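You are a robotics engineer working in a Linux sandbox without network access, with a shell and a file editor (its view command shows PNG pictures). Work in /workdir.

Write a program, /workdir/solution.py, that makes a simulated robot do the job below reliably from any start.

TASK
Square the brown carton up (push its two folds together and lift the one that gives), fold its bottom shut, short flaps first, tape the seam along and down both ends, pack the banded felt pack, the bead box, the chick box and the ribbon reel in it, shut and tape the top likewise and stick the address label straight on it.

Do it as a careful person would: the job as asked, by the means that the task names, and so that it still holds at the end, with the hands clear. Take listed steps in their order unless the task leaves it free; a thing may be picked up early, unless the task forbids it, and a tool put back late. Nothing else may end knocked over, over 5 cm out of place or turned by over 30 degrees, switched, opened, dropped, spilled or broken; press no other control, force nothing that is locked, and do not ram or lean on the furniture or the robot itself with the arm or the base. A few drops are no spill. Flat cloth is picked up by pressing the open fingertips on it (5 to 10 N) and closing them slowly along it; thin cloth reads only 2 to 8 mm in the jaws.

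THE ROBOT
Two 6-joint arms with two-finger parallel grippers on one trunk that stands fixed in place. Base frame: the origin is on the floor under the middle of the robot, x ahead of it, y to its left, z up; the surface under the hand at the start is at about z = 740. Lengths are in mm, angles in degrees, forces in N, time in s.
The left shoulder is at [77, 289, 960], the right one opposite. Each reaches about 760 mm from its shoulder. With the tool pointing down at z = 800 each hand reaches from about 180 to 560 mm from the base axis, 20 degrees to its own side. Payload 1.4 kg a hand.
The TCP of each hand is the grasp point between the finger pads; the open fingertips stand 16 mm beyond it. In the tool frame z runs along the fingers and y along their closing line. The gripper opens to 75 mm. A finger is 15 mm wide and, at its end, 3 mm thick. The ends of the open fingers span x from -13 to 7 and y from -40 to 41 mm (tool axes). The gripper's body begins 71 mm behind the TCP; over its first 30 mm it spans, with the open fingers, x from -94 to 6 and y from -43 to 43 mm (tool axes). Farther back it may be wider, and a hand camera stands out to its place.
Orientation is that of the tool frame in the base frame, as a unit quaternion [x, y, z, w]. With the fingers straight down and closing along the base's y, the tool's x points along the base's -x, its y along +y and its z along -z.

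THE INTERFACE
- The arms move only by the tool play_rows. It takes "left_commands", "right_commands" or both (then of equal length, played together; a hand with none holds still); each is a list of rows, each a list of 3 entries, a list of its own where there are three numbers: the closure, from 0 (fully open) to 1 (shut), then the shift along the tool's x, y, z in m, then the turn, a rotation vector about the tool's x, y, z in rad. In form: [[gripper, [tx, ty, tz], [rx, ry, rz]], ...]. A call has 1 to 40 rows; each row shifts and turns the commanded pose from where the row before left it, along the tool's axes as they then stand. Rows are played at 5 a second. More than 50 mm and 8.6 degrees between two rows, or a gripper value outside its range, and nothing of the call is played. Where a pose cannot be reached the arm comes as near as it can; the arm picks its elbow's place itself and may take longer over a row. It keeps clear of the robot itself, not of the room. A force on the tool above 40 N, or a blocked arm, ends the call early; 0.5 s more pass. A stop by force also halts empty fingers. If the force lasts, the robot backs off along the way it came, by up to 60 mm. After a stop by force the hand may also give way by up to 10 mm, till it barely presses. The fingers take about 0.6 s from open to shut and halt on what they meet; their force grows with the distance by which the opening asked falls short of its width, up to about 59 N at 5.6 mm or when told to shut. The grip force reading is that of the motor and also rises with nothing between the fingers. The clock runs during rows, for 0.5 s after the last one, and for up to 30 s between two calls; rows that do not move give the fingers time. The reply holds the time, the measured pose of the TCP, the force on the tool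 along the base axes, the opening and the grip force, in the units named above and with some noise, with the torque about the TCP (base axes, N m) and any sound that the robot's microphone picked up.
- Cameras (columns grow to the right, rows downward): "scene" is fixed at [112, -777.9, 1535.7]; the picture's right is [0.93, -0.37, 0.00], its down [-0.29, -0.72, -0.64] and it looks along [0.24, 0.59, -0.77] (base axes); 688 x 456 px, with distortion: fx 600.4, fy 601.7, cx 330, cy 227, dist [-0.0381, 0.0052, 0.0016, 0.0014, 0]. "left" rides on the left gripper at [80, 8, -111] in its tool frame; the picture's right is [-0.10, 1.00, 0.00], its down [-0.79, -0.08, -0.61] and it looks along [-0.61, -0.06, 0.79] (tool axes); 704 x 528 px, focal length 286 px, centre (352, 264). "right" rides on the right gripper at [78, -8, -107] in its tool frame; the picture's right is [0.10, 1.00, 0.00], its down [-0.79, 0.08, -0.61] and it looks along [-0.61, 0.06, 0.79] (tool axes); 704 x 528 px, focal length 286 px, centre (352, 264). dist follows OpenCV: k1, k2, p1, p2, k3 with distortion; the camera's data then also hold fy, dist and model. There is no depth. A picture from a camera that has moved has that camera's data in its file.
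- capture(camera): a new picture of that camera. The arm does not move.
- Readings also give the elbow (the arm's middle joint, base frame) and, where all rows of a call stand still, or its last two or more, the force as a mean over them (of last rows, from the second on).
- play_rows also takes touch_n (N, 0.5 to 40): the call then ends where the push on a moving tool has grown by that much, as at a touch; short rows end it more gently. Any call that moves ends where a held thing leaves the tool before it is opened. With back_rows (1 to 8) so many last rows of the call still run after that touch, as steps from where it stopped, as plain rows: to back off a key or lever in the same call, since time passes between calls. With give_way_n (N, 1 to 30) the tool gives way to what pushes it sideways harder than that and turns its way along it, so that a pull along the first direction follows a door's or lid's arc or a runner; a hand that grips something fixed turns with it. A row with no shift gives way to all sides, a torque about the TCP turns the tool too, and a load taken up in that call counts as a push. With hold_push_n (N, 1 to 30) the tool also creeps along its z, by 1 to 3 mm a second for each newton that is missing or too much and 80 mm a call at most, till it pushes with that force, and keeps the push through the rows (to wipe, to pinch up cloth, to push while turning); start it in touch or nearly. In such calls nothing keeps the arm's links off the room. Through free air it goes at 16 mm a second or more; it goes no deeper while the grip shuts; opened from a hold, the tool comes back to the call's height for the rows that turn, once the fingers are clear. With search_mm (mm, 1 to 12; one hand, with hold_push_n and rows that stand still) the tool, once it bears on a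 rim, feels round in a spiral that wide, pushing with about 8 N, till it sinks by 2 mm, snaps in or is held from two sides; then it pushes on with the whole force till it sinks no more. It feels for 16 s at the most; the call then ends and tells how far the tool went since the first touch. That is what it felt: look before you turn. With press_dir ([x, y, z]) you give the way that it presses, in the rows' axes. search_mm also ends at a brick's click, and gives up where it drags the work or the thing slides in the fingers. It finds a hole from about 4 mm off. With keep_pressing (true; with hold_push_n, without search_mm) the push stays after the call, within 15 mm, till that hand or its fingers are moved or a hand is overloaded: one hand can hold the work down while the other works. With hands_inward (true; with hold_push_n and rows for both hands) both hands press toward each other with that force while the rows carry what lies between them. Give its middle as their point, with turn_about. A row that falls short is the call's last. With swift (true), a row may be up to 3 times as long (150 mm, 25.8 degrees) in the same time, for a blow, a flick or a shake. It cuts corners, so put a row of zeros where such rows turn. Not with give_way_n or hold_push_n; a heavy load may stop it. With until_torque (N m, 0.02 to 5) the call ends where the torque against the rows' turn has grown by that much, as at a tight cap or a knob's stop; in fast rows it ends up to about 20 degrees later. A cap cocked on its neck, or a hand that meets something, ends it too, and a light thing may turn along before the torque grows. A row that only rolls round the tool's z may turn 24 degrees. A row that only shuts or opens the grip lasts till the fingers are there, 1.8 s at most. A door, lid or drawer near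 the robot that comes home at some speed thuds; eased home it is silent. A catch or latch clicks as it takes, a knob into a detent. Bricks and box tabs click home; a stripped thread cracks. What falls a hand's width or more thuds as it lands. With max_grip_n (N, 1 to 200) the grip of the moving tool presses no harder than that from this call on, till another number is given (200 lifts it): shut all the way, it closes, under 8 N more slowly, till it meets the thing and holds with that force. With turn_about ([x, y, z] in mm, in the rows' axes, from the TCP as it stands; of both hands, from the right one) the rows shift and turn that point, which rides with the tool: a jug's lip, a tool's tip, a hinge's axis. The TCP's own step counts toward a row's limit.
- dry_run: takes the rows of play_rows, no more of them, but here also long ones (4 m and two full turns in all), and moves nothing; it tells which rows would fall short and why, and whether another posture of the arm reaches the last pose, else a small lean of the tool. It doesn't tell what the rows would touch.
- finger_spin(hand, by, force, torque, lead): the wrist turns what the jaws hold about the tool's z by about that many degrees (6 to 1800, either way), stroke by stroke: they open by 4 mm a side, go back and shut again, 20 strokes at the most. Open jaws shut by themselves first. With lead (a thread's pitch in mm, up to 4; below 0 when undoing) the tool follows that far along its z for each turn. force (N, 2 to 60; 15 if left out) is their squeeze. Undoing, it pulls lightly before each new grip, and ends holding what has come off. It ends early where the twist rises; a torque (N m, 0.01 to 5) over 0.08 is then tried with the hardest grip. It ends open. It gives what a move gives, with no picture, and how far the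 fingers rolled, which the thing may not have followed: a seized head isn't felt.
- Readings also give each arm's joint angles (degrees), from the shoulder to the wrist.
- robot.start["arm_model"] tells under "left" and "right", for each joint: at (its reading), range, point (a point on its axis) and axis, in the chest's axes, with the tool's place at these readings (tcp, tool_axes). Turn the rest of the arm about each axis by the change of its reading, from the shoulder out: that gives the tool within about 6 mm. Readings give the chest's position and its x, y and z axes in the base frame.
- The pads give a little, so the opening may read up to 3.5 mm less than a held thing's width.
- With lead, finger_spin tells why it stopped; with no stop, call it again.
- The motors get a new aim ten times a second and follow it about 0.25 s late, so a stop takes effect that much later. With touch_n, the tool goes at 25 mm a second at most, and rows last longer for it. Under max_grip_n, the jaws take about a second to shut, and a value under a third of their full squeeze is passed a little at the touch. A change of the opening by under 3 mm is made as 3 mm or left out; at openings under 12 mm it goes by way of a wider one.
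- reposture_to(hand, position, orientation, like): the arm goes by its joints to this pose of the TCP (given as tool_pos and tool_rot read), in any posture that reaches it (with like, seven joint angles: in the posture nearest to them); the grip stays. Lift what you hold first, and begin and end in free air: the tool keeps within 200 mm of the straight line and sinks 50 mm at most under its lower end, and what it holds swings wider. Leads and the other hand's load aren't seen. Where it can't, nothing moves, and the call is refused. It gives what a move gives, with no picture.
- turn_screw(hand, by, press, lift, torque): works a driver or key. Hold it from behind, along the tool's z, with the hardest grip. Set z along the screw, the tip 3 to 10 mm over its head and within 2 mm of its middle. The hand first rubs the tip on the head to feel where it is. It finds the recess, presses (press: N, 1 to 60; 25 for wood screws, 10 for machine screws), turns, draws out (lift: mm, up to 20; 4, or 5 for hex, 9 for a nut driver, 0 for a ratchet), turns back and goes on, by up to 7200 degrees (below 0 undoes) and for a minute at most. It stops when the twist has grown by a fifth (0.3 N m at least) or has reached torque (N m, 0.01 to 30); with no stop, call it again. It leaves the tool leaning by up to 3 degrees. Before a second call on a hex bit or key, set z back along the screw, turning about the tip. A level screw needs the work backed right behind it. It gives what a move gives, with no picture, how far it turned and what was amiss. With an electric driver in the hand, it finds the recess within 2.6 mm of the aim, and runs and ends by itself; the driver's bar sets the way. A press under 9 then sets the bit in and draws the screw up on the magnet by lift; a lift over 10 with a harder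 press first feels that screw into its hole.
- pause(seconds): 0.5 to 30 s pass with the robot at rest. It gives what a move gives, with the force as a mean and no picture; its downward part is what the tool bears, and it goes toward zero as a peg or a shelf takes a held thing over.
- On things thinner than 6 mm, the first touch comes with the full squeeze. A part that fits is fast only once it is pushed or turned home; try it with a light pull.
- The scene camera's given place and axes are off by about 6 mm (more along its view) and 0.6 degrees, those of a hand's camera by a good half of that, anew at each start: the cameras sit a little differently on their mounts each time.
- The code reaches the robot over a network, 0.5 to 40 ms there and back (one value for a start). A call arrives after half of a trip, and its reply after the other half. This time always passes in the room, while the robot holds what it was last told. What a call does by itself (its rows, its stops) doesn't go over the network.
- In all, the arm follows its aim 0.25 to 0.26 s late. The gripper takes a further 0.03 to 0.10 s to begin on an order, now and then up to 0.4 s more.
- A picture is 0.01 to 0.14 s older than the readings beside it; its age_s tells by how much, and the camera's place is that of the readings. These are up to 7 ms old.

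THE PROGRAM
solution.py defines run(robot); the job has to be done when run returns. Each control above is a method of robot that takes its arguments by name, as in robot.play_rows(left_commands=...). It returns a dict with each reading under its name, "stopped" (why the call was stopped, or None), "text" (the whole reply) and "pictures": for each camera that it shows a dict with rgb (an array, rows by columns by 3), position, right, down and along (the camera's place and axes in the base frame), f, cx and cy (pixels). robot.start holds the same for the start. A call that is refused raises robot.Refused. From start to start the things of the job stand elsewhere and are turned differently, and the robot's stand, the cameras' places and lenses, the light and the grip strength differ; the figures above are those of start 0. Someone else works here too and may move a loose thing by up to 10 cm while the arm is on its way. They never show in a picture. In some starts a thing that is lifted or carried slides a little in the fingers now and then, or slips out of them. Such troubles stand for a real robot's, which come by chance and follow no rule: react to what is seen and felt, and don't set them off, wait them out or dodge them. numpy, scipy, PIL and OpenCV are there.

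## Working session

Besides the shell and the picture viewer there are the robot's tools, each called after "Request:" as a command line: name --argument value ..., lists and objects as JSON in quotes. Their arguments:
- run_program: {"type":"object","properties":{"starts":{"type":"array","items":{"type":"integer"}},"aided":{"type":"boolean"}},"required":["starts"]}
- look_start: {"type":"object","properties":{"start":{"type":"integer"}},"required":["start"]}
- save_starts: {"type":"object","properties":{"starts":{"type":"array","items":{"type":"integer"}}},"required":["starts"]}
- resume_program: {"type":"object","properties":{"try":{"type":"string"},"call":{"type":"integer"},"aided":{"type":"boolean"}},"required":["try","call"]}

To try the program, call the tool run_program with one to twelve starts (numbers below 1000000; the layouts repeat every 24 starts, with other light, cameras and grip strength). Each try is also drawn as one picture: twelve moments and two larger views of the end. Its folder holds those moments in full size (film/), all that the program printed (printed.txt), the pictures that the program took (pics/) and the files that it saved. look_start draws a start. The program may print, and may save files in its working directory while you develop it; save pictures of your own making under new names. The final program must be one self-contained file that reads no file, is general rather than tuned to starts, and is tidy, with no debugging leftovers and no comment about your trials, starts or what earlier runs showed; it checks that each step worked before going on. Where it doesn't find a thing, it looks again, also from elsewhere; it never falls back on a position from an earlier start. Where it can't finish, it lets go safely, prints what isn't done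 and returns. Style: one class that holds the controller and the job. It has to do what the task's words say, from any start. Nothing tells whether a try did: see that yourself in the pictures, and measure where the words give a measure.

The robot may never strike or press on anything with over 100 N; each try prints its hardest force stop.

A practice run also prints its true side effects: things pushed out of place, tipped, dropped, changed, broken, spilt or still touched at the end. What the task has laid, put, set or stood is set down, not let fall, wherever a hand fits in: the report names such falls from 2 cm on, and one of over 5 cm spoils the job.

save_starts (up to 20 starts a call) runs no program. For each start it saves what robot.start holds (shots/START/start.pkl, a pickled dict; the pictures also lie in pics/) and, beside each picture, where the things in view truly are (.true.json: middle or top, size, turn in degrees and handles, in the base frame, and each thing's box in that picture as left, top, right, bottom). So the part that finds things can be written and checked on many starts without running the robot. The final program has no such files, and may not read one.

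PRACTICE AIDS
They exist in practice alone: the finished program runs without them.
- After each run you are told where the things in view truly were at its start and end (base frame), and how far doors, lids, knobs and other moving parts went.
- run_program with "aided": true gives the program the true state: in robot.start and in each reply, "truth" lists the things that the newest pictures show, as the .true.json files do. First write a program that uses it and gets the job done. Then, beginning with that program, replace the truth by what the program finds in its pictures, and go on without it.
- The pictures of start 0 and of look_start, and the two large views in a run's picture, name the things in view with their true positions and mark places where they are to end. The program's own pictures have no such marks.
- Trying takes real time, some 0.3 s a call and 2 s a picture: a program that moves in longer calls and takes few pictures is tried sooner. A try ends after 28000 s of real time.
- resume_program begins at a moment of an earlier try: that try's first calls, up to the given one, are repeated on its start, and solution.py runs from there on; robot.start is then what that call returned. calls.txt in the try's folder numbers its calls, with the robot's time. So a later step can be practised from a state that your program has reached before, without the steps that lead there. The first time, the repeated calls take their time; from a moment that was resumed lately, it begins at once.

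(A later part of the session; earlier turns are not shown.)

```bash
cd /workdir && wc -l src/*.py && cat src/85_label.py
```

```text
   203 src/10_geometry.py
   129 src/20_carton.py
    37 src/25_gun.py
    32 src/27_goods.py
   229 src/28_sight.py
   384 src/30_control.py
   268 src/35_look.py
   106 src/38_room.py
    63 src/40_square.py
   138 src/50_turn.py
    75 src/60_fold.py
   264 src/70_tape.py
   159 src/80_pack.py
    93 src/85_label.py
   103 src/90_job.py
  2283 total

    # ------------------------------------------------------------------ the label

    def label_goal(self):
        """The label's middle on the carton and its axes; the end by which it is held lies to the left."""
        centre, axes = self.box
        return centre + axes @ LABEL_SPOT, axes @ turn(Z, -90)

    def lay_knots(self, grips, pitch):
        """Knots at which the drooping label's free end comes down on its place and the rest follows."""
        length, blocks = 2 * LABEL[1] - PINCH, self.surroundings("carton") + [whole_carton(self.box, (2, 2))]
        steps = [(1, 45), (1, 6), (0.75, 0), (0.5, 0), (0.25, 0), (0, 0)]
        slopes = [7 + share * (pitch + DROOP - 7) for share, _ in steps]
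        places = [times(LABEL[1] - length * cos(slope), Y) + times(length * sin(slope) + height, Z) for slope, (_, height) in zip(slopes, steps)]
        places += [places[-1] + step for step in (vec(0, -25, 6), vec(0, -60, 45))]
        return [{**label_knot(self.label_goal(), grips, pitch, place, blocks), "dislike": (pitch - 28) / 5} for place in places]

    def take_label(self):
        """The left hand pinches the end of the label that stands out of the feeder, and draws it off."""
        swivel, side, pitch, later = combinations(range(-30, 31, 10), (1, -1), (10, 20, 30, 40), (30, 38))
        grips = turn(Z, swivel) @ frame(Y, times(side, X))

        def planner():
            origin, axes = on_table(self.places["feeder"])
            knots = [label_knot((origin + axes @ LABEL_PLACE, axes), grips, pitch, (PINCH - LABEL[1]) * Y + height * Z
                                + apply(turn(X, -pitch), -back * Y), self.surroundings("feeder label"))
                     for back, height in ((70, 10), (25, 0), (0, 0), (30, 12), (85, 55))]
            knots[0]["dislike"] = np.abs(swivel) / 10 + np.abs(pitch - 20) / 10
            return {"left": self.plan("left", knots + self.lay_knots(grips, later), TIP, 0, PARKED, rigid=True, touching=True)}

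        ways = self.approach("feeder", lambda: {hand: way and {**way, "opening": 34} for hand, way in planner().items()})
        self.follow(ways, [1])
        self.settle("left", ways["left"]["q"][2])
        self.jaws("left", 0)
        self.hold("left", "label", grips[ways["left"]["index"]][None], LABEL_BALLS)
        self.follow(ways, [3, 4])

    def plan_dabs(self, spots, opening, beside):
        """A way on which the right hand's two fingertips press the label on at these spots along it, one by one."""
        (centre, axes), blocks = self.label_goal(), self.surroundings("carton") + [whole_carton(self.box, (2, 2))]
        lean, side = combinations(range(-30, 31, 5), (1, -1))
        tool = axes @ turn(X, lean) @ frame(-Z, times(side, Y))
        steps = [(spots[0], 45, 0)] + [(along, *step) for along in spots for step in ((7, 0), (0, 6), (7, 0))] + [(spots[-1], 45, 0)]
        knots = [dict(place=centre + along * axes[:, 1] + times(height + 7.5 * np.abs(sin(lean)), Z), axes=tool, force=-force * Z,
                      blocks=blocks, dislike=np.abs(lean) / 100) for along, height, force in steps]
        return self.plan("right", knots, TIP, opening, beside, rigid=True, touching=True)

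    def dab(self, spots, opening, lift=True):
        way = self.plan_dabs(spots, opening, self.angles("left"))
        if way is None:
            raise NoWay("the right hand finds no way to press the label on")
        self.arrive({"right": way})
        self.follow({"right": way}, range(1, len(way["q"]) - (0 if lift else 2)))
        return way

    def stick_label(self):
        """Lay the label on the carton; the right hand holds it down while the left one lets go, and presses it all over."""
        (_, grip), pitch = self.held["left"], vec(30, 38)
        ways = self.approach("carton", lambda: {"left": self.plan(
            "left", self.lay_knots(grip, pitch), TIP, 0, PARKED, rigid=True, touching=True)})
        self.settle("left", ways["left"]["q"][1])
        self.follow(ways, range(2, 6), mm=5)
        self.lose("left")
        way = self.dab((50, 38, 26, 14), 22, lift=False)
        self.let_go("left", 14)
        self.follow(ways, [6, 7], mm=5)
        self.follow({"right": way}, [-2, -1])
        self.park("left")
        self.dab((2, -10, -22, -34, -44, -52), 22)
        self.dab(np.linspace(-51, 51, 9), 58)

    def see_label(self):
        """The label's middle and turn on the carton's top, or None if it doesn't show there."""
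        white = np.nanmax(np.nan_to_num(self.on_top(self.locate("carton")), nan=0.19), 0) < 0.2
        contours = cv2.findContours(np.uint8(white), cv2.RETR_EXTERNAL, cv2.CHAIN_APPROX_NONE)[0]
        contour = max(contours, key=cv2.contourArea, default=None)
        if contour is None or cv2.contourArea(contour) < LABEL[0] * LABEL[1] / 2:
            return None
        (across, along), _, angle = cv2.minAreaRect(contour)
        return vec(2 * along - 104, 2 * across - 74, (angle + 45) % 90 - 45)

    def label(self):
        if self.held["left"] or not self.attempt or self.see_label() is None:
            if not self.held["left"]:
                self.take_label()
            self.stick_label()
        else:
            self.dab(np.linspace(51, -51, 9), 40)
        place = self.see_label()
        if place is None:
            raise Trouble("the label doesn't show on the carton")
        if abs(place[2]) > 8:
            print(f"The label sits {abs(place[2]):.0f} degrees askew.")
```

```bash
cd /workdir && cat src/90_job.py && cat x3.py && cat drv_all.py && cat rs.sh
```

```text
    # ------------------------------------------------------------------ the job

    def look_round(self):
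        """Find all things; what stands behind them is kept clear of as a whole."""
        self.blocks.update(things=(vec(500, 0, TABLE + 40), np.eye(3), vec(450, 900, 45)),
                           back=(vec(800, -250, 885), np.eye(3), vec(190, 330, 145)))
        missing = [name for name, score in self.survey(self.tour(5 * self.attempt)).items() if score < FAIR_MATCH]
        if missing:
            self.forget(*TURNS, "carton")
            self.places = {}
            raise Trouble(f"the {missing[0]} can't be found")
        self.forget("things")
        self.gun_home = self.places["gun"]
        self.blocks["back"] = vec(self.places["feeder"][0] + 300, -100, 885), np.eye(3), vec(200, 500, 145)

    def put_down(self, hand):
        """Set down what a hand holds."""
        name, _ = self.held[hand]
        if name == "gun":
            self.lay_gun()
        elif name in GOODS:
            self.set_down(hand, self.free_places(name, [], self.places[name]))

    def recover(self):
        """After trouble: let go of the carton, draw the hands back, put down what they hold and look at the carton."""
        for hand in SIDE:
            if self.held[hand] and self.held[hand][0] == "flap":
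                self.let_go(hand, 40)
            self.draw_back(hand)
        for hand in SIDE:
            if self.held[hand]:
                with suppress(Trouble):
                    self.put_down(hand)
        while self.lost:
            with suppress(Trouble):
                self.locate(self.lost.pop())
        if self.places:
            self.locate("carton" if self.box else "flat carton")

    def achieve(self, what, step, reached=None):
        """Do a step till it has reached its end; without a test for that, till it goes through."""
        last = None
        for attempt in range(ATTEMPTS):
            if reached and reached():
                return
            self.attempt, self.cramped = attempt, isinstance(last, NoWay)
            try:
                step()
                if not reached:
                    return
            except Trouble as trouble:
                print(f"Trouble while trying to {what}: {trouble}.")
                last = trouble
                self.recover()
        if not (reached and reached()):
            raise Stuck(f"{ATTEMPTS} attempts to {what} have failed")

    def stands(self):
        return abs(self.box[1][2, 2]) > 0.7

    def steps(self):
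        """The job: for each step its words, its action and, unless it checks itself, a test for its end."""

        def shut(end):
            return [(f"fold the {end}'s short flaps", self.fold_short, lambda: min(self.bends[1:3]) > 22),
                    (f"crease the {end}'s short flaps", self.crease_short, None),
                    (f"fold the {end}'s long flaps", self.fold_long, lambda: min(self.bends[3:5]) > 36),
                    (f"tape the {end}", self.seal, None)]

        return [("find the things", self.look_round, None),
                ("turn the tape gun to the hand", self.ready_gun, self.gun_is_handy),
                ("square the carton up", self.square, lambda: self.box is not None),
                ("stand it bottom up", lambda: self.stand_up(
                    standing(self.work + LAG, WORK_AZIMUTH, HALF_HEIGHT + FLAP + 3), (FLAP, FLAP), OUTSIDE), self.stands),
                *shut("bottom"),
                ("lay the carton down", self.lay_down, lambda: not self.stands()),
                ("stand it top up", lambda: self.stand_up(
                    standing(PACKING[:2], PACKING[2] - 90, HALF_HEIGHT + 5), (FLAP, 2), CROSSWISE), self.stands),
                *[(f"pack the {name}", lambda name=name: self.pack(name), None) for name in STOWAGE],
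                ("choose a place for the packed carton", lambda: self.choose_work(TOP_WORK), None),
                *shut("top"),
                ("put the tape gun back", lambda: self.slide_gun(self.gun_home), lambda: self.gun_lies_at(self.gun_home)),
                ("stick the label on", self.label, None),
                ("take the hands away", lambda: self.park(*SIDE), None)]

    def work_through(self):
        """Do the job; where it can't be finished, let go safely and tell what is left."""
        steps = self.steps()
        try:
            while steps:
                self.achieve(*steps[0])
                steps.pop(0)
            print("The carton is packed, taped and labelled.")
        except (Trouble, Stuck, self.robot.Refused) as trouble:
            print(f"Giving up: {trouble}. Not done: {'; '.join(step[0] for step in steps)}.")
            for last_step in (self.recover, lambda: self.park(*SIDE)):
                with suppress(Trouble, self.robot.Refused):
                    last_step()


def run(robot):
    Packer(robot).work_through()
from dev import *
def rep(g,W):
    for h,w in W.items():
        R=g.pose(h,w['q'])[1]; print('  ',h,'cost %.1f'%w['cost'],'margin %.0f'%margin(w['aims']).min(),'z',f2(R[0,:,2]),f2(R[-1,:,2]),'x',f2(R[0,:,0]),f2(R[-1,:,0]),'steps',f0(angle_between(R[1:],R[:-1])))
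def errs(g,W,k): return ' '.join(f0(g.pose(h,None,TIP)[0]-g.pose(h,W[h]['q'][k],TIP)[0])+f1(g.push(h,TIP)) for h in W)
def stand(x,y,az,z=864): return A(x,y,z),frame(Z,-heading(az))
def carry(g,start,goal,roll,ends,fine=True):
    t=time.time(); W=g.plan_carry(start,goal,roll,ends); rep(g,W); print('plan %.1f s'%(time.time()-t))
    g.arrive(W,g.surroundings()+[whole_carton(start,ends)]); n=len(W['left']['q'])
    for ks in ([[1,2]]+[[k] for k in range(3,n-2)]+[[n-2,n-1]] if fine else [list(range(1,n))]):
        g.follow(W,ks,mm=10,deg=3.5); c,B=g.true_box(); print(*[f0(B.T@(g.pose(h,None,TIP)[0]-c)) for h in SIDE],errs(g,W,ks[-1]),end=''); g.show()
def why(g,hand,knots,point,opening,beside=None,touching=False,rigid=False):
    "which knots have no pose, and the best margins"
    able=True
    for i,k in enumerate(knots):
        q=g.solve(hand,k['place'],k['axes'],point).reshape(-1,6); room=np.minimum(margin(q),margin(g.loaded(hand,q,k.get('force',0*Z),point))); room=np.where(np.isfinite(k.get('dislike',0)+room),room,-99)
        ok=room>1.5; gap=np.full(len(q),-99.); ag=gap.copy()
        if ok.any():
            gap[ok]=g.clearance(hand,q[ok],k['blocks'],opening,touching)
            if beside is not None: ag[ok]=g.arms_gap(hand,q[ok],beside['q'][i] if isinstance(beside,dict) else beside,opening)
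        fin=(gap>0)&((ag>ARMS_APART) if beside is not None else True); able=able&fin if rigid else fin
        print('   knot',i,'reach',ok.sum(),'free',(gap>0).sum(),'apart',fin.sum(),'rigid',able.sum(),'margin %.0f gap %.0f arms %.0f'%(room.max(),gap.max(),ag[gap>0].max() if (gap>0).any() else -99),f0(q[room.argmax()]))
def explain(g):
    "make plan print why it fails"
    old=g.plan
    def plan(hand,knots,point,opening,beside=None,rigid=False,touching=False):
        w=old(hand,knots,point,opening,beside,rigid,touching)
        if w is None: print(' no way',hand); why(g,hand,knots,point,opening,beside,touching,rigid)
        return w
    g.plan=plan
def fold(g,box,names,steps,others,mock=False,fine=True,watch=30,w=30,along={},back=True):
    "steps: (deg, r, force, rise)"
    K={h:[hook_knot(box,names[h],d,r,f,g.surroundings()+open_carton(box,others),w,along.get(h,0),up) for d,r,f,up in steps] for h in names}
    t=time.time(); W=g.plan_both('fold',{h:dict(knots=K[h],point=TIP,opening=w,touching=True) for h in SIDE}) if len(names)==2 else {h:g.plan_one(h,'fold',K[h],TIP,w,touching=True) for h in names}
    W={h:W[h] for h in SIDE if h in W}; rep(g,W); print('plan %.1f s'%(time.time()-t))
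    g.arrive(W,g.surroundings()+open_carton(box,{**{n:0 for n in FLAPS},**others})); n=len(steps)
    for ks in ([[k] for k in range(1,n)] if fine else [list(range(1,n))]):
        g.follow(W,ks); k=ks[-1]; print(steps[k][0],errs(g,W,k),end=''); c,B=g.show()
        if not mock and (np.linalg.norm(c-box[0])>watch or abs(B[:,0]@box[1][:,1])>.25): return False
    return True
SHORT={'left':'left','right':'right'}; LONG={'left':'far','right':'near'}
def press(g,box,names,steps,others,mock=False,watch=30,w=0):
    "steps: (deg, r, force)"
    K={h:[fold_knot(box,names[h],d,r,f,.25,g.surroundings()+open_carton(box,{**others,**{n:max(d,0) for n in names.values()}})) for d,r,f in steps] for h in names}
    t=time.time(); W=g.plan_both('fold',{h:dict(knots=K[h],point=TIP,opening=w,touching=True) for h in SIDE})
    W={h:W[h] for h in SIDE if h in W}; rep(g,W); print('plan %.1f s'%(time.time()-t))
    g.arrive(W,g.surroundings()+open_carton(box,{**{n:0 for n in FLAPS},**others})); n=len(steps)
    for k in g.track(W,range(1,n)):
        print(steps[k][0],errs(g,W,k),end=''); c,B=g.show()
        if not mock and (np.linalg.norm(c-box[0])>watch or abs(B[:,0]@box[1][:,1])>.25): return None
    return W
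def look(g,hand,target,dist=260,name=None,dirs=None,blocks=None):
    cam=A(80,0,-111); view=apply(ATTITUDES,unit(A(-.12,0,1)))
    w=g.plan_one(hand,'look',[dict(place=target-dist*view,axes=ATTITUDES,blocks=blocks or g.surroundings(),dislike=0 if dirs is None else 30*(1-view@unit(dirs)))],cam,g.opening[hand])
    g.travel({hand:w['q'][0]},blocks=blocks); return g.snap(hand,name)
def cross(b): return upright(b[0],b[1][:,[1,0,2]])
def lie(g,name=None,crosswise=False):
    "truth of a lying carton in lying() axes"
    c,B=g.show(name); z=B[:,2]*np.sign(B[0,2]); y=B[:,0 if crosswise else 1]; y=-y*np.sign(y[2]); return c,np.column_stack([np.cross(y,z),y,z])
def loud(g):
    old=g.arrive
    def arrive(W,*a):
        if all('cost' in w for w in W.values()): rep(g,W)
        old(W,*a)
    g.arrive=arrive
def inspect(g,name='i'):
    "dev: pictures of both ends and the top of the carton"
    c,B=g.box; x=B[:,0]; I=[]
    for hand,t,d,dist in(('right',c+x*113,-x-.75*Z,210),('left',c-x*113,x-.9*Z,200),('left',c+48*Z,-Z-.1*Y,230)):
        try:
            g.park(OTHER[hand]); I.append(look(g,hand,t,dist,None,d)['rgb'][...,::-1])
        except Trouble as e: print('inspect',e)
    if INRUN and I: cv2.imwrite(name+'.png',np.hstack(I))
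def log_roll(g,hook=None):
    old=g.roll
    def roll(lane,along,height,tilt,*a,**k):
        if hook: hook(old,lane,along,height,tilt,a,k)
        m=old(lane,along,height,tilt,*a,**k); c,B=lane['box']; p=g.pose('right',None,g.gun_in_hand[0])[0]
        g.say('%4d %3d %3d'%(along,height,tilt),'at',f1(B.T@(p-c)),'F',f1(lane['force']),'sh',f0(lane['shift']),g.reading['heard']); return m
    g.roll=roll
import sys; sys.path.insert(0,'/workdir')
from x3 import *
@guarded
def run(robot):
    g=Dev(robot,None,at=1) if robot else Blind(1); go(g)
#!/bin/bash
# rs.sh RUN : short report
for d in /workdir/runs/$1_start*; do echo "--- ${d##*_}: $(grep '== step' $d/log.txt | tail -1 | cut -c1-50)"
grep -E 'survey|Trouble|FAIL|!!|label true|askew|False' $d/log.txt | grep -vE "heard': '[a-z, ]*'}" | sed -E 's/; the commanded.*//; s/Trouble while trying to //; s/(survey).*/\1&/; s/survey(survey.*)/\1/' | awk '/survey/{gsub(/ \[[^]]*\]/,"")}1' | cut -c1-190 | uniq -c | sed 's/^ *1 //' | head -${2:-14}; done
```

```bash
cd /workdir && cat src/30_control.py
```

```text
class Packer:
    """The controller of both arms, and the job."""

    def __init__(self, robot):
        self.robot = robot
        self.reading = robot.start
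        self.random = np.random.default_rng(0)
        self.calibration = {hand: np.zeros(15) for hand in SIDE}
        self.error = dict(self.calibration)
        self.white, self.places = {}, {}
        self.box = self.bends = self.corner = self.work = self.gun_home = self.gun_in_hand = self.gun_sight = self.way_back = None
        self.last_seen, self.lost, self.attempt, self.cramped = (None, None), [], 0, False
        self.aim = {hand: self.angles(hand) for hand in SIDE}
        self.sag = {hand: np.zeros(6) for hand in SIDE}
        self.opening = {hand: STROKE for hand in SIDE}
        self.held = dict.fromkeys(SIDE)
        self.load = dict.fromkeys(SIDE, NO_LOAD)
        self.blocks = {"table": (vec(500, 0, TABLE - 100), np.eye(3), vec(900, 1200, 100)),
                       "beam": (vec(50, 0, 820), np.eye(3), vec(115, 495, 55)), "mast": (vec(-20, 0, 1200), np.eye(3), vec(45, 45, 340))}

    # ------------------------------------------------------------------ kinematics

    def angles(self, hand):
        """The arm's joint angles as they read now."""
        axes = Rotation.from_quat(self.reading[hand + "_tool_rot"]).as_matrix()
        fine = inverse(hand, np.array(self.reading[hand + "_tool_pos"], float), axes)
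        coarse = np.delete(np.array(self.reading[hand + "_joint angles"], float), 2)
        return fine if np.abs(fine - coarse).max() < 1 else coarse

    def pose(self, hand, q=None, point=(0, 0, 0)):
        """Where a point of the tool truly is, and the tool's axes, at these joint readings or now."""
        q = self.angles(hand) if q is None else q
        position, axes = forward(hand, q + offsets(q, self.error[hand]))[:2]
        return position + self.error[hand][6:9] + apply(axes, point), axes

    def solve(self, hand, place, axes, point=(0, 0, 0)):
        """Joint readings that bring a point of the tool to a place."""
        position = place - apply(axes, point) - self.error[hand][6:9]
        q = inverse(hand, position, np.broadcast_to(axes, position.shape + (3,)))
        return q - offsets(q - self.error[hand][:6], self.error[hand])

    def jacobian(self, hand, q, point):
        """The point's motion (m) for a radian of each joint, one joint a row."""
        position, axes, (shoulder, elbow, wrist, neck), link = forward(hand, q + offsets(q, self.error[hand]))
        place, side, across = position + apply(axes, point), SIDE[hand], link[..., 1]
        joints = ((-side * Z, vec(60, 300 * side, 0)), (across, shoulder), (across, elbow), (across, wrist),
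                  (-side * link[..., 0], neck), (-side * axes[..., 2], neck))
        return np.stack([np.cross(axis, place - origin) for axis, origin in joints], -2) / 1000

    def loaded(self, hand, q, force, point):
        """The aim at which the soft arm stands at q while the point pushes with the force."""
        return q + np.degrees(apply(self.jacobian(hand, q, point), force) / STIFFNESS)

    def push(self, hand, point):
        """The force with which a point of the tool pushes, from how far the joints have given way."""
        q = self.angles(hand)
        weight = 1 / vec(6, 6, 6, 1, 1, 1)
        torque = STIFFNESS * np.radians(self.aim[hand] - self.sag[hand] - q)
        return np.linalg.lstsq(weight[:, None] * self.jacobian(hand, q, point), weight * torque, rcond=None)[0]

    # ------------------------------------------------------------------ planning

    def balls(self, hand, q, opening=None):
        """Centres and radii of the balls that fill the hand, its load and the arm."""
        position, axes, (shoulder, elbow, wrist, neck), link = forward(hand, q + offsets(q, self.error[hand]))
        local = np.vstack([hand_balls(self.opening[hand] if opening is None else opening), self.load[hand]])
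        arm = [neck + link @ vec(-63, 0, 0), neck + link @ vec(-55, 0, -45), wrist]
        arm += [wrist + (elbow - wrist) * share for share in (0.2, 0.4, 0.6, 0.8, 1)]
        arm += [elbow + (shoulder - elbow) * share for share in (0.25, 0.5)]
        centres = np.concatenate([position[..., None, :] + local[:, :3] @ np.swapaxes(axes, -1, -2),
                                  np.stack(arm, -2)], -2)
        return centres + self.error[hand][6:9], np.r_[local[:, 3], 36, 32, 42, [38] * 5, 40, 40]

    def clearance(self, hand, q, blocks, opening=None, touching=False):
        """The least gap to the blocks and to the robot; if the fingertips touch, the load may, and less counts as much near them.

        The robot keeps its hands off its beam as if they were open.
        """
        centres, radii = self.balls(hand, q, opening)
        gaps = block_gaps(centres, blocks) - radii
        if touching:
            behind = 16 - hand_balls(0)[:, 2]
            fingers = gaps[..., :len(behind)]
            fingers[...] = np.where(behind < 5, 25, fingers * np.maximum(50 / behind, 1))
            gaps[..., len(behind):-10] = 25
        elbow, middle = centres[..., -3:-2, :], centres[..., -1:, :]
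        upper_arm = elbow + (middle - elbow) * vec(0.8, 1.2, 1.6, 2, 2)[:, None] - times((0, 0, 0, 0, 55), Z)
        tips = self.pose(hand, q[..., None, :], OPEN_TIPS)[0]
        return np.min([gaps.min(-1), block_gaps(tips, [self.blocks["beam"]]).min(-1) - 5,
                       ball_gaps((centres[..., :-8, :], radii[:-8]), (upper_arm, np.full(5, 55)))], 0)

    def arms_gap(self, hand, q, other_q, opening=None, other_opening=None):
        return ball_gaps(self.balls(hand, q, opening), self.balls(OTHER[hand], other_q, other_opening))

    def surroundings(self, *without):
        return [block for name, block in self.blocks.items() if not name.startswith(without)]

    def within_reach(self, *without):
        """The surroundings for a hand that has to go as far out as it can; what stands at the back leans away from it."""
        centre, axes, half = self.blocks["back"]
        return self.surroundings("back", *without) + [(centre + 70 * X, axes, half)]

    def forget(self, *names):
        self.blocks = {name: block for name, block in self.blocks.items() if not name.startswith(names)}

    def plan(self, hand, knots, point, opening, beside=None, rigid=False, touching=False):
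        """The best way through knots, each of which offers many poses for a point of the tool.

        A knot is a dict of place, axes, blocks and, if need be, force and dislike. A rigid way takes the same one
        of the poses at every knot. The other arm stands at beside, or goes through it knot by knot.
        """
        found = []
        for knot in knots:
            q = self.solve(hand, knot["place"], knot["axes"], point).reshape(-1, 6)
            room = np.minimum(margin(q), margin(self.loaded(hand, q, knot.get("force", 0 * Z), point)))
            found.append((q, np.where(room > 1.5, np.maximum(14 - room, 0) ** 2 / 25 + knot.get("dislike", 0), np.inf)))
        able = np.isfinite(sum(cost for _, cost in found)) if rigid else True
        total, trail = None, []
        for number, (knot, (q, cost)) in enumerate(zip(knots, found)):
            index = np.flatnonzero(able & np.isfinite(cost))
            gap = self.clearance(hand, q[index], knot["blocks"], opening, touching)
            index, cost = index[gap > 0], (cost[index] + np.maximum(22 - gap, 0) ** 3 / 700)[gap > 0]
            if beside is not None:
                other = beside["q"][number] if isinstance(beside, dict) else beside
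                gap = self.arms_gap(hand, q[index], other, opening, beside["opening"] if isinstance(beside, dict) else None)
                index, cost = index[gap > ARMS_APART], (cost + np.maximum(55 - gap, 0) ** 2 / 150)[gap > ARMS_APART]
            if not len(index):
                return None
            before = np.zeros(len(index), int)
            if total is not None:
                last, last_q = trail[-1][:2]
                a, b = q[index], last_q
                step = ((a * a).sum(1)[:, None] + (b * b).sum(1) - 2 * a @ b.T) / 300
                step = np.where(index[:, None] == last, step, np.inf if rigid else step + step ** 2 / 8 + 0.3) + total
                before, cost = step.argmin(1), cost + step.min(1)
            total = cost
            trail.append((index, q[index], before))
            if rigid:
                able = np.isin(np.arange(len(q)), index)
        choice, indices, way = total.argmin(), [], []
        for index, q, before in trail[::-1]:
            indices, way, choice = [index[choice]] + indices, [q[choice]] + way, before[choice]
        force = np.array([knot.get("force", 0 * Z) for knot in knots])
        return dict(q=np.array(way), aims=self.loaded(hand, np.array(way), force, point), index=indices[0],
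                    cost=total.min(), opening=opening)

    def plan_one(self, hand, what, knots, point, opening, **manner):
        way = self.plan(hand, knots, point, opening, self.angles(OTHER[hand]), **manner)
        if way is None:
            raise NoWay(f"the {hand} hand finds no way to {what}")
        return way

    def plan_both(self, what, tasks):
        """Ways for both hands that keep clear of each other; a task holds the arguments of plan."""
        pairs = []
        for hand in SIDE:
            first = self.plan(hand, **tasks[hand])
            second = first and self.plan(OTHER[hand], beside=first, **tasks[OTHER[hand]])
            if second:
                pairs.append({hand: first, OTHER[hand]: second})
        if not pairs:
            raise NoWay(f"the hands find no way to {what}")
        return min(pairs, key=lambda pair: sum(way["cost"] for way in pair.values()))

    def route(self, hand, goal, other_q, blocks, opening):
        """Knots of a way through free air from where the arm is to the goal, or None."""

        def gaps(q):
            return np.minimum(self.clearance(hand, q, blocks, opening), self.arms_gap(hand, q, other_q, opening) - ARMS_APART + 15)

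        def way_out(q):
            position, axes = self.pose(hand, q)
            ends = self.solve(hand, position + 55 * np.vstack([-axes[:, 2], Z, unit(self.random.normal(size=(60, 3)))]), axes)
            room = np.minimum(gaps(q + (ends - q) * vec(0.15, 0.3, 0.5, 1)[:, None, None]), 40).sum(0)
            return ends[np.argmax(np.where(margin(ends) > min(3, margin(q)), room, -np.inf))] if gaps(q) < 28 else q

        def rate(vias):
            knots = np.concatenate([np.broadcast_to(first, (len(vias), 1, 6)), vias, np.broadcast_to(last, (len(vias), 1, 6))], 1)
            legs = np.diff(knots, axis=1)
            gap = gaps(knots[:, :-1, None] + legs[:, :, None] * np.linspace(0, 1, 10, endpoint=False)[:, None])
            length = np.linalg.norm(legs * vec(2, 2, 1.5, 1, 1, 0.7), axis=-1)
            crowding = (np.maximum(35 - gap, 0) ** 2).mean(2) * (length + 3) / 150
            return (length + crowding).sum(1) + 30 * np.maximum(least + 8 - gap.min((1, 2)), 0)

        start = self.angles(hand)
        if gaps(blend([start, goal], np.linspace(0, 1, 60))).min() > min(28, gaps(np.array([start, goal])).min() - 1):
            return np.array([goal])
        first, last = way_out(start), way_out(goal)
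        least = min(10, gaps(np.array([first, last])).min() - 8)
        for attempt in range(6):
            vias = blend([first, last], vec(0.25, 0.5, 0.75))
            for spread in (22 + 8 * attempt, 20, 14, 14, 9, 9, 6, 6, 4):
                noise = self.random.normal(size=(32, 3, 6)) * 0.6 + self.random.normal(size=(32, 1, 6)) * 0.8
                noise *= self.random.random((32, 3, 1)) * (self.random.random((32, 1, 6)) < 0.7)
                trials = np.clip(np.vstack([[vias], vias + spread * noise]), LOWEST + 5, HIGHEST - 5)
                vias = trials[rate(trials).argmin()]
            knots = np.vstack([first, vias, last])
            if gaps(blend(knots, np.linspace(0, 4, 150))).min() > least:
                return np.vstack([knots, goal])
        return None

    # ------------------------------------------------------------------ moving

    def call(self, name, **arguments):
        reply = getattr(self.robot, name)(**arguments)
        self.reading = {**self.reading, "heard": None, **reply}
        return reply

    def play(self, ways, openings=None, mm=10.0, deg=3.0, **manner):
        """Take the arms' aims through knots, knot by knot together; tells whether they got through."""
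        for hand in ways:
            self.opening[hand] = (openings or {}).get(hand, self.opening[hand])
        knots = {hand: np.vstack([self.aim[hand], way]) for hand, way in ways.items()}
        count = max(len(way) for way in knots.values()) - 1
        fine = np.linspace(0, count, 24 * count + 1)
        effort = np.full(len(fine) - 1, 1e-4)
        for hand, way in knots.items():
            q = blend(way, fine * (len(way) - 1) / count)
            position, axes = forward(hand, q)[:2]
            effort = np.max([effort, np.linalg.norm(np.diff(position, axis=0), axis=1) / mm,
                             angle_between(axes[1:], axes[:-1]) / deg, np.abs(np.diff(q, axis=0)).max(1) / 10], 0)
        effort = np.r_[0, np.cumsum(effort)]
        steps = np.interp(np.linspace(0, effort[-1], int(np.ceil(effort[-1])) + 1), effort, fine)
        first = 0
        while first < len(steps) - 1:
            commands, ends = {}, {}
            for hand, way in knots.items():
                q = np.vstack([self.aim[hand], blend(way, steps[first + 1:first + 41] * (len(way) - 1) / count)])
                commands[hand + "_commands"], ends[hand] = self.rows(hand, q), q[-1]
            reading = self.call("play_rows", **commands, **manner)
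            if not reading["stopped"] and not any("out of reach" in key for key in reading):
                self.aim.update(ends)
                first += 40
                continue
            self.aim.update({hand: self.angles(hand) for hand in ways})
            slip = re.search(r"row (\d+) \((\w+) hand\): the held thing left", reading["stopped"] or "")
            if not slip or self.held.get(slip.group(2)):
                if slip:
                    name = self.lose(slip.group(2))
                    self.lost += [name] * (name in self.places)
                    raise Trouble(f"the {name} has slipped out of the fingers")
                return False
            first += int(slip.group(1)) - 1
        return True

    def rows(self, hand, q):
        """Rows of play_rows that lead through these joint angles."""
        position, axes = forward(hand, q)[:2]
        back = np.swapaxes(axes[:-1], 1, 2)
        shifts = apply(back, np.diff(position, axis=0)) / 1000
        turns = Rotation.from_matrix(back @ axes[1:]).as_rotvec()
        closure = float(1 - self.opening[hand] / STROKE)
        return [[closure, s.tolist(), t.tolist()] for s, t in zip(shifts, turns)]

    def hold(self, hand, name, grip=None, load=NO_LOAD):
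        """Note what a hand has taken; the grip is the thing's pose in the tool's frame, the load its balls."""
        self.held[hand], self.load[hand] = (name, grip), load
        self.forget(name)

    def lose(self, hand):
        """Note that a hand is empty again and tell what it held, which counts as being where it was till it has been seen."""
        name, _ = self.held[hand] or (None, None)
        self.held[hand], self.load[hand] = None, NO_LOAD
        if name in self.places:
            self.note(name, self.places[name])
        return name

    def let_go(self, hand, opening):
        self.lose(hand)
        self.jaws(hand, opening, max_grip_n=200)

    def jaws(self, hand, opening, **manner):
        """Open or shut the jaws and tell how wide they stand."""
        self.opening[hand] = opening
        row = [float(1 - opening / STROKE), [0, 0, 0], [0, 0, 0]]
        return self.call("play_rows", **{hand + "_commands": [row] * 2}, **manner)[hand + "_grip_width"]

    def travel(self, goals, openings=None, blocks=None, mm=40.0, deg=7.5):
        """Take one arm or both through free air to new joint angles."""
        blocks = blocks or self.surroundings()
        openings = {hand: (openings or {}).get(hand, self.opening[hand]) for hand in goals}
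        widest = {hand: max(openings[hand], self.opening[hand]) for hand in goals}
        for order in (list(goals), list(goals)[::-1])[:len(goals)]:
            places, ways = {hand: self.angles(hand) for hand in SIDE}, {}
            for hand in order:
                ways[hand] = self.route(hand, goals[hand], places[OTHER[hand]], blocks, widest[hand])
                places[hand] = goals[hand]
            if all(way is not None for way in ways.values()):
                break
        else:
            raise NoWay("there is no free way for the arms")
        moves = [{hand: way} for hand, way in ways.items()]
        if len(ways) == 2:
            both = [blend(np.vstack([self.aim[hand], ways[hand]]), np.linspace(0, len(ways[hand]), 40)) for hand in SIDE]
            if self.arms_gap("left", *both, widest["left"], widest["right"]).min() > ARMS_APART:
                moves = [ways]
        for move in moves:
            if not self.play(move, openings, mm, deg):
                raise Trouble("an arm was stopped on its way")

    def lift_off(self, hand, shift):
        position, axes = self.pose(hand)
        self.play({hand: self.solve(hand, position + np.array([10 * Z, shift]), axes) + self.sag[hand]}, mm=15)

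    def draw_back(self, hand):
        """Ease an arm and take it out of what it was at: back along its fingers, then up."""
        position, axes = self.pose(hand)
        way = self.solve(hand, position + np.vstack([0 * Z, 25 * (Z - axes[:, 2]) + times(range(0, 200, 25), Z)]), axes)
        clear = self.clearance(hand, way, self.surroundings()) > 25
        last = np.argmax(np.r_[clear[:-1] | (margin(way[1:]) < 2), True])
        self.play({hand: np.clip(way[:last + 1] + self.sag[hand], LOWEST + 0.3, HIGHEST - 0.3)}, mm=15)

    def park(self, *hands):
        goals = {hand: PARKED for hand in hands if np.abs(self.aim[hand] - PARKED).max() > 2}
        if goals:
            self.travel(goals)

    def arrive(self, ways, blocks=None):
        """Travel to the first knots of planned ways and learn how far the arms sag there."""
        self.travel({hand: way["q"][0] + self.sag[hand] for hand, way in ways.items()},
                    {hand: way["opening"] for hand, way in ways.items()}, blocks)
        for hand in ways:
            self.sag[hand] += 0.7 * (self.aim[hand] - self.angles(hand) - self.sag[hand])

    def best_hand(self, planner):
        """The cheaper of the two hands' ways."""
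        ways = {hand: planner(hand) for hand in SIDE}
        hand = min(SIDE, key=lambda hand: ways[hand]["cost"] if ways[hand] else np.inf)
        return {hand: ways[hand]}

    def begin(self, name, planner):
        ways = planner()
        if not all(ways.values()):
            raise NoWay(f"the hands find no way to the {name}")
        self.park(*[hand for hand in SIDE if hand not in ways and not self.held[hand]])
        self.arrive(ways)
        return ways

    def approach(self, name, planner):
        """Go to the start of ways to a thing and look at it from there; tells the ways for where it is then."""
        ways = self.begin(name, planner)
        for _ in range(4):
            before = self.corners(name)
            if not self.glance(name, ways):
                if "carton" in name:
                    raise Trouble("the carton isn't where it was")
                self.locate(name)
            elif name == "carton":
                return ways
            ways = self.begin(name, planner)
            if np.linalg.norm(self.corners(name) - before, axis=1).max() < 15:
                return ways
        raise Trouble(f"the {name} doesn't stay put")

    def settle(self, hand, q, mm=12.0, deg=4.0):
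        """Go to joint angles and make up once for how far the arm falls short of them."""
        for _ in range(2):
            self.play({hand: [q + self.sag[hand]]}, mm=mm, deg=deg)
            self.sag[hand] = self.sag[hand] + 0.8 * (q - self.angles(hand))

    def follow(self, ways, knots, mm=8.0, deg=3.0, trim=None, opening=None):
        """Go through some knots of planned ways, with their forces."""
        aims = {hand: np.clip(way["aims"][list(knots)] + self.sag[hand] + (trim or {}).get(hand, 0), LOWEST + 0.3, HIGHEST - 0.3)
                for hand, way in ways.items()}
        if not self.play(aims, None if opening is None else dict.fromkeys(ways, opening), mm, deg):
            raise Trouble("an arm was stopped at its work")

    def track(self, ways, knots, trim=None, gain=0.8, most=14.0, within=np.inf, **manner):
        """Follow planned ways knot by knot, making up for forces that differ from the planned ones.

        A knot is tried up to three times, till the fingertips have come within some distance of it.
        """
        trim = trim or {hand: np.zeros(6) for hand in ways}
        for number in knots:
            for _ in range(3):
                self.follow(ways, [number], trim=trim, **manner)
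                for hand, way in ways.items():
                    if np.linalg.norm(self.push(hand, TIP)) < most:
                        trim[hand] = trim[hand] + gain * (way["q"][number] - self.angles(hand))
                if all(np.linalg.norm(self.pose(hand, point=TIP)[0] - self.pose(hand, way["q"][number], TIP)[0]) < within
                       for hand, way in ways.items()):
                    break
        return trim
```

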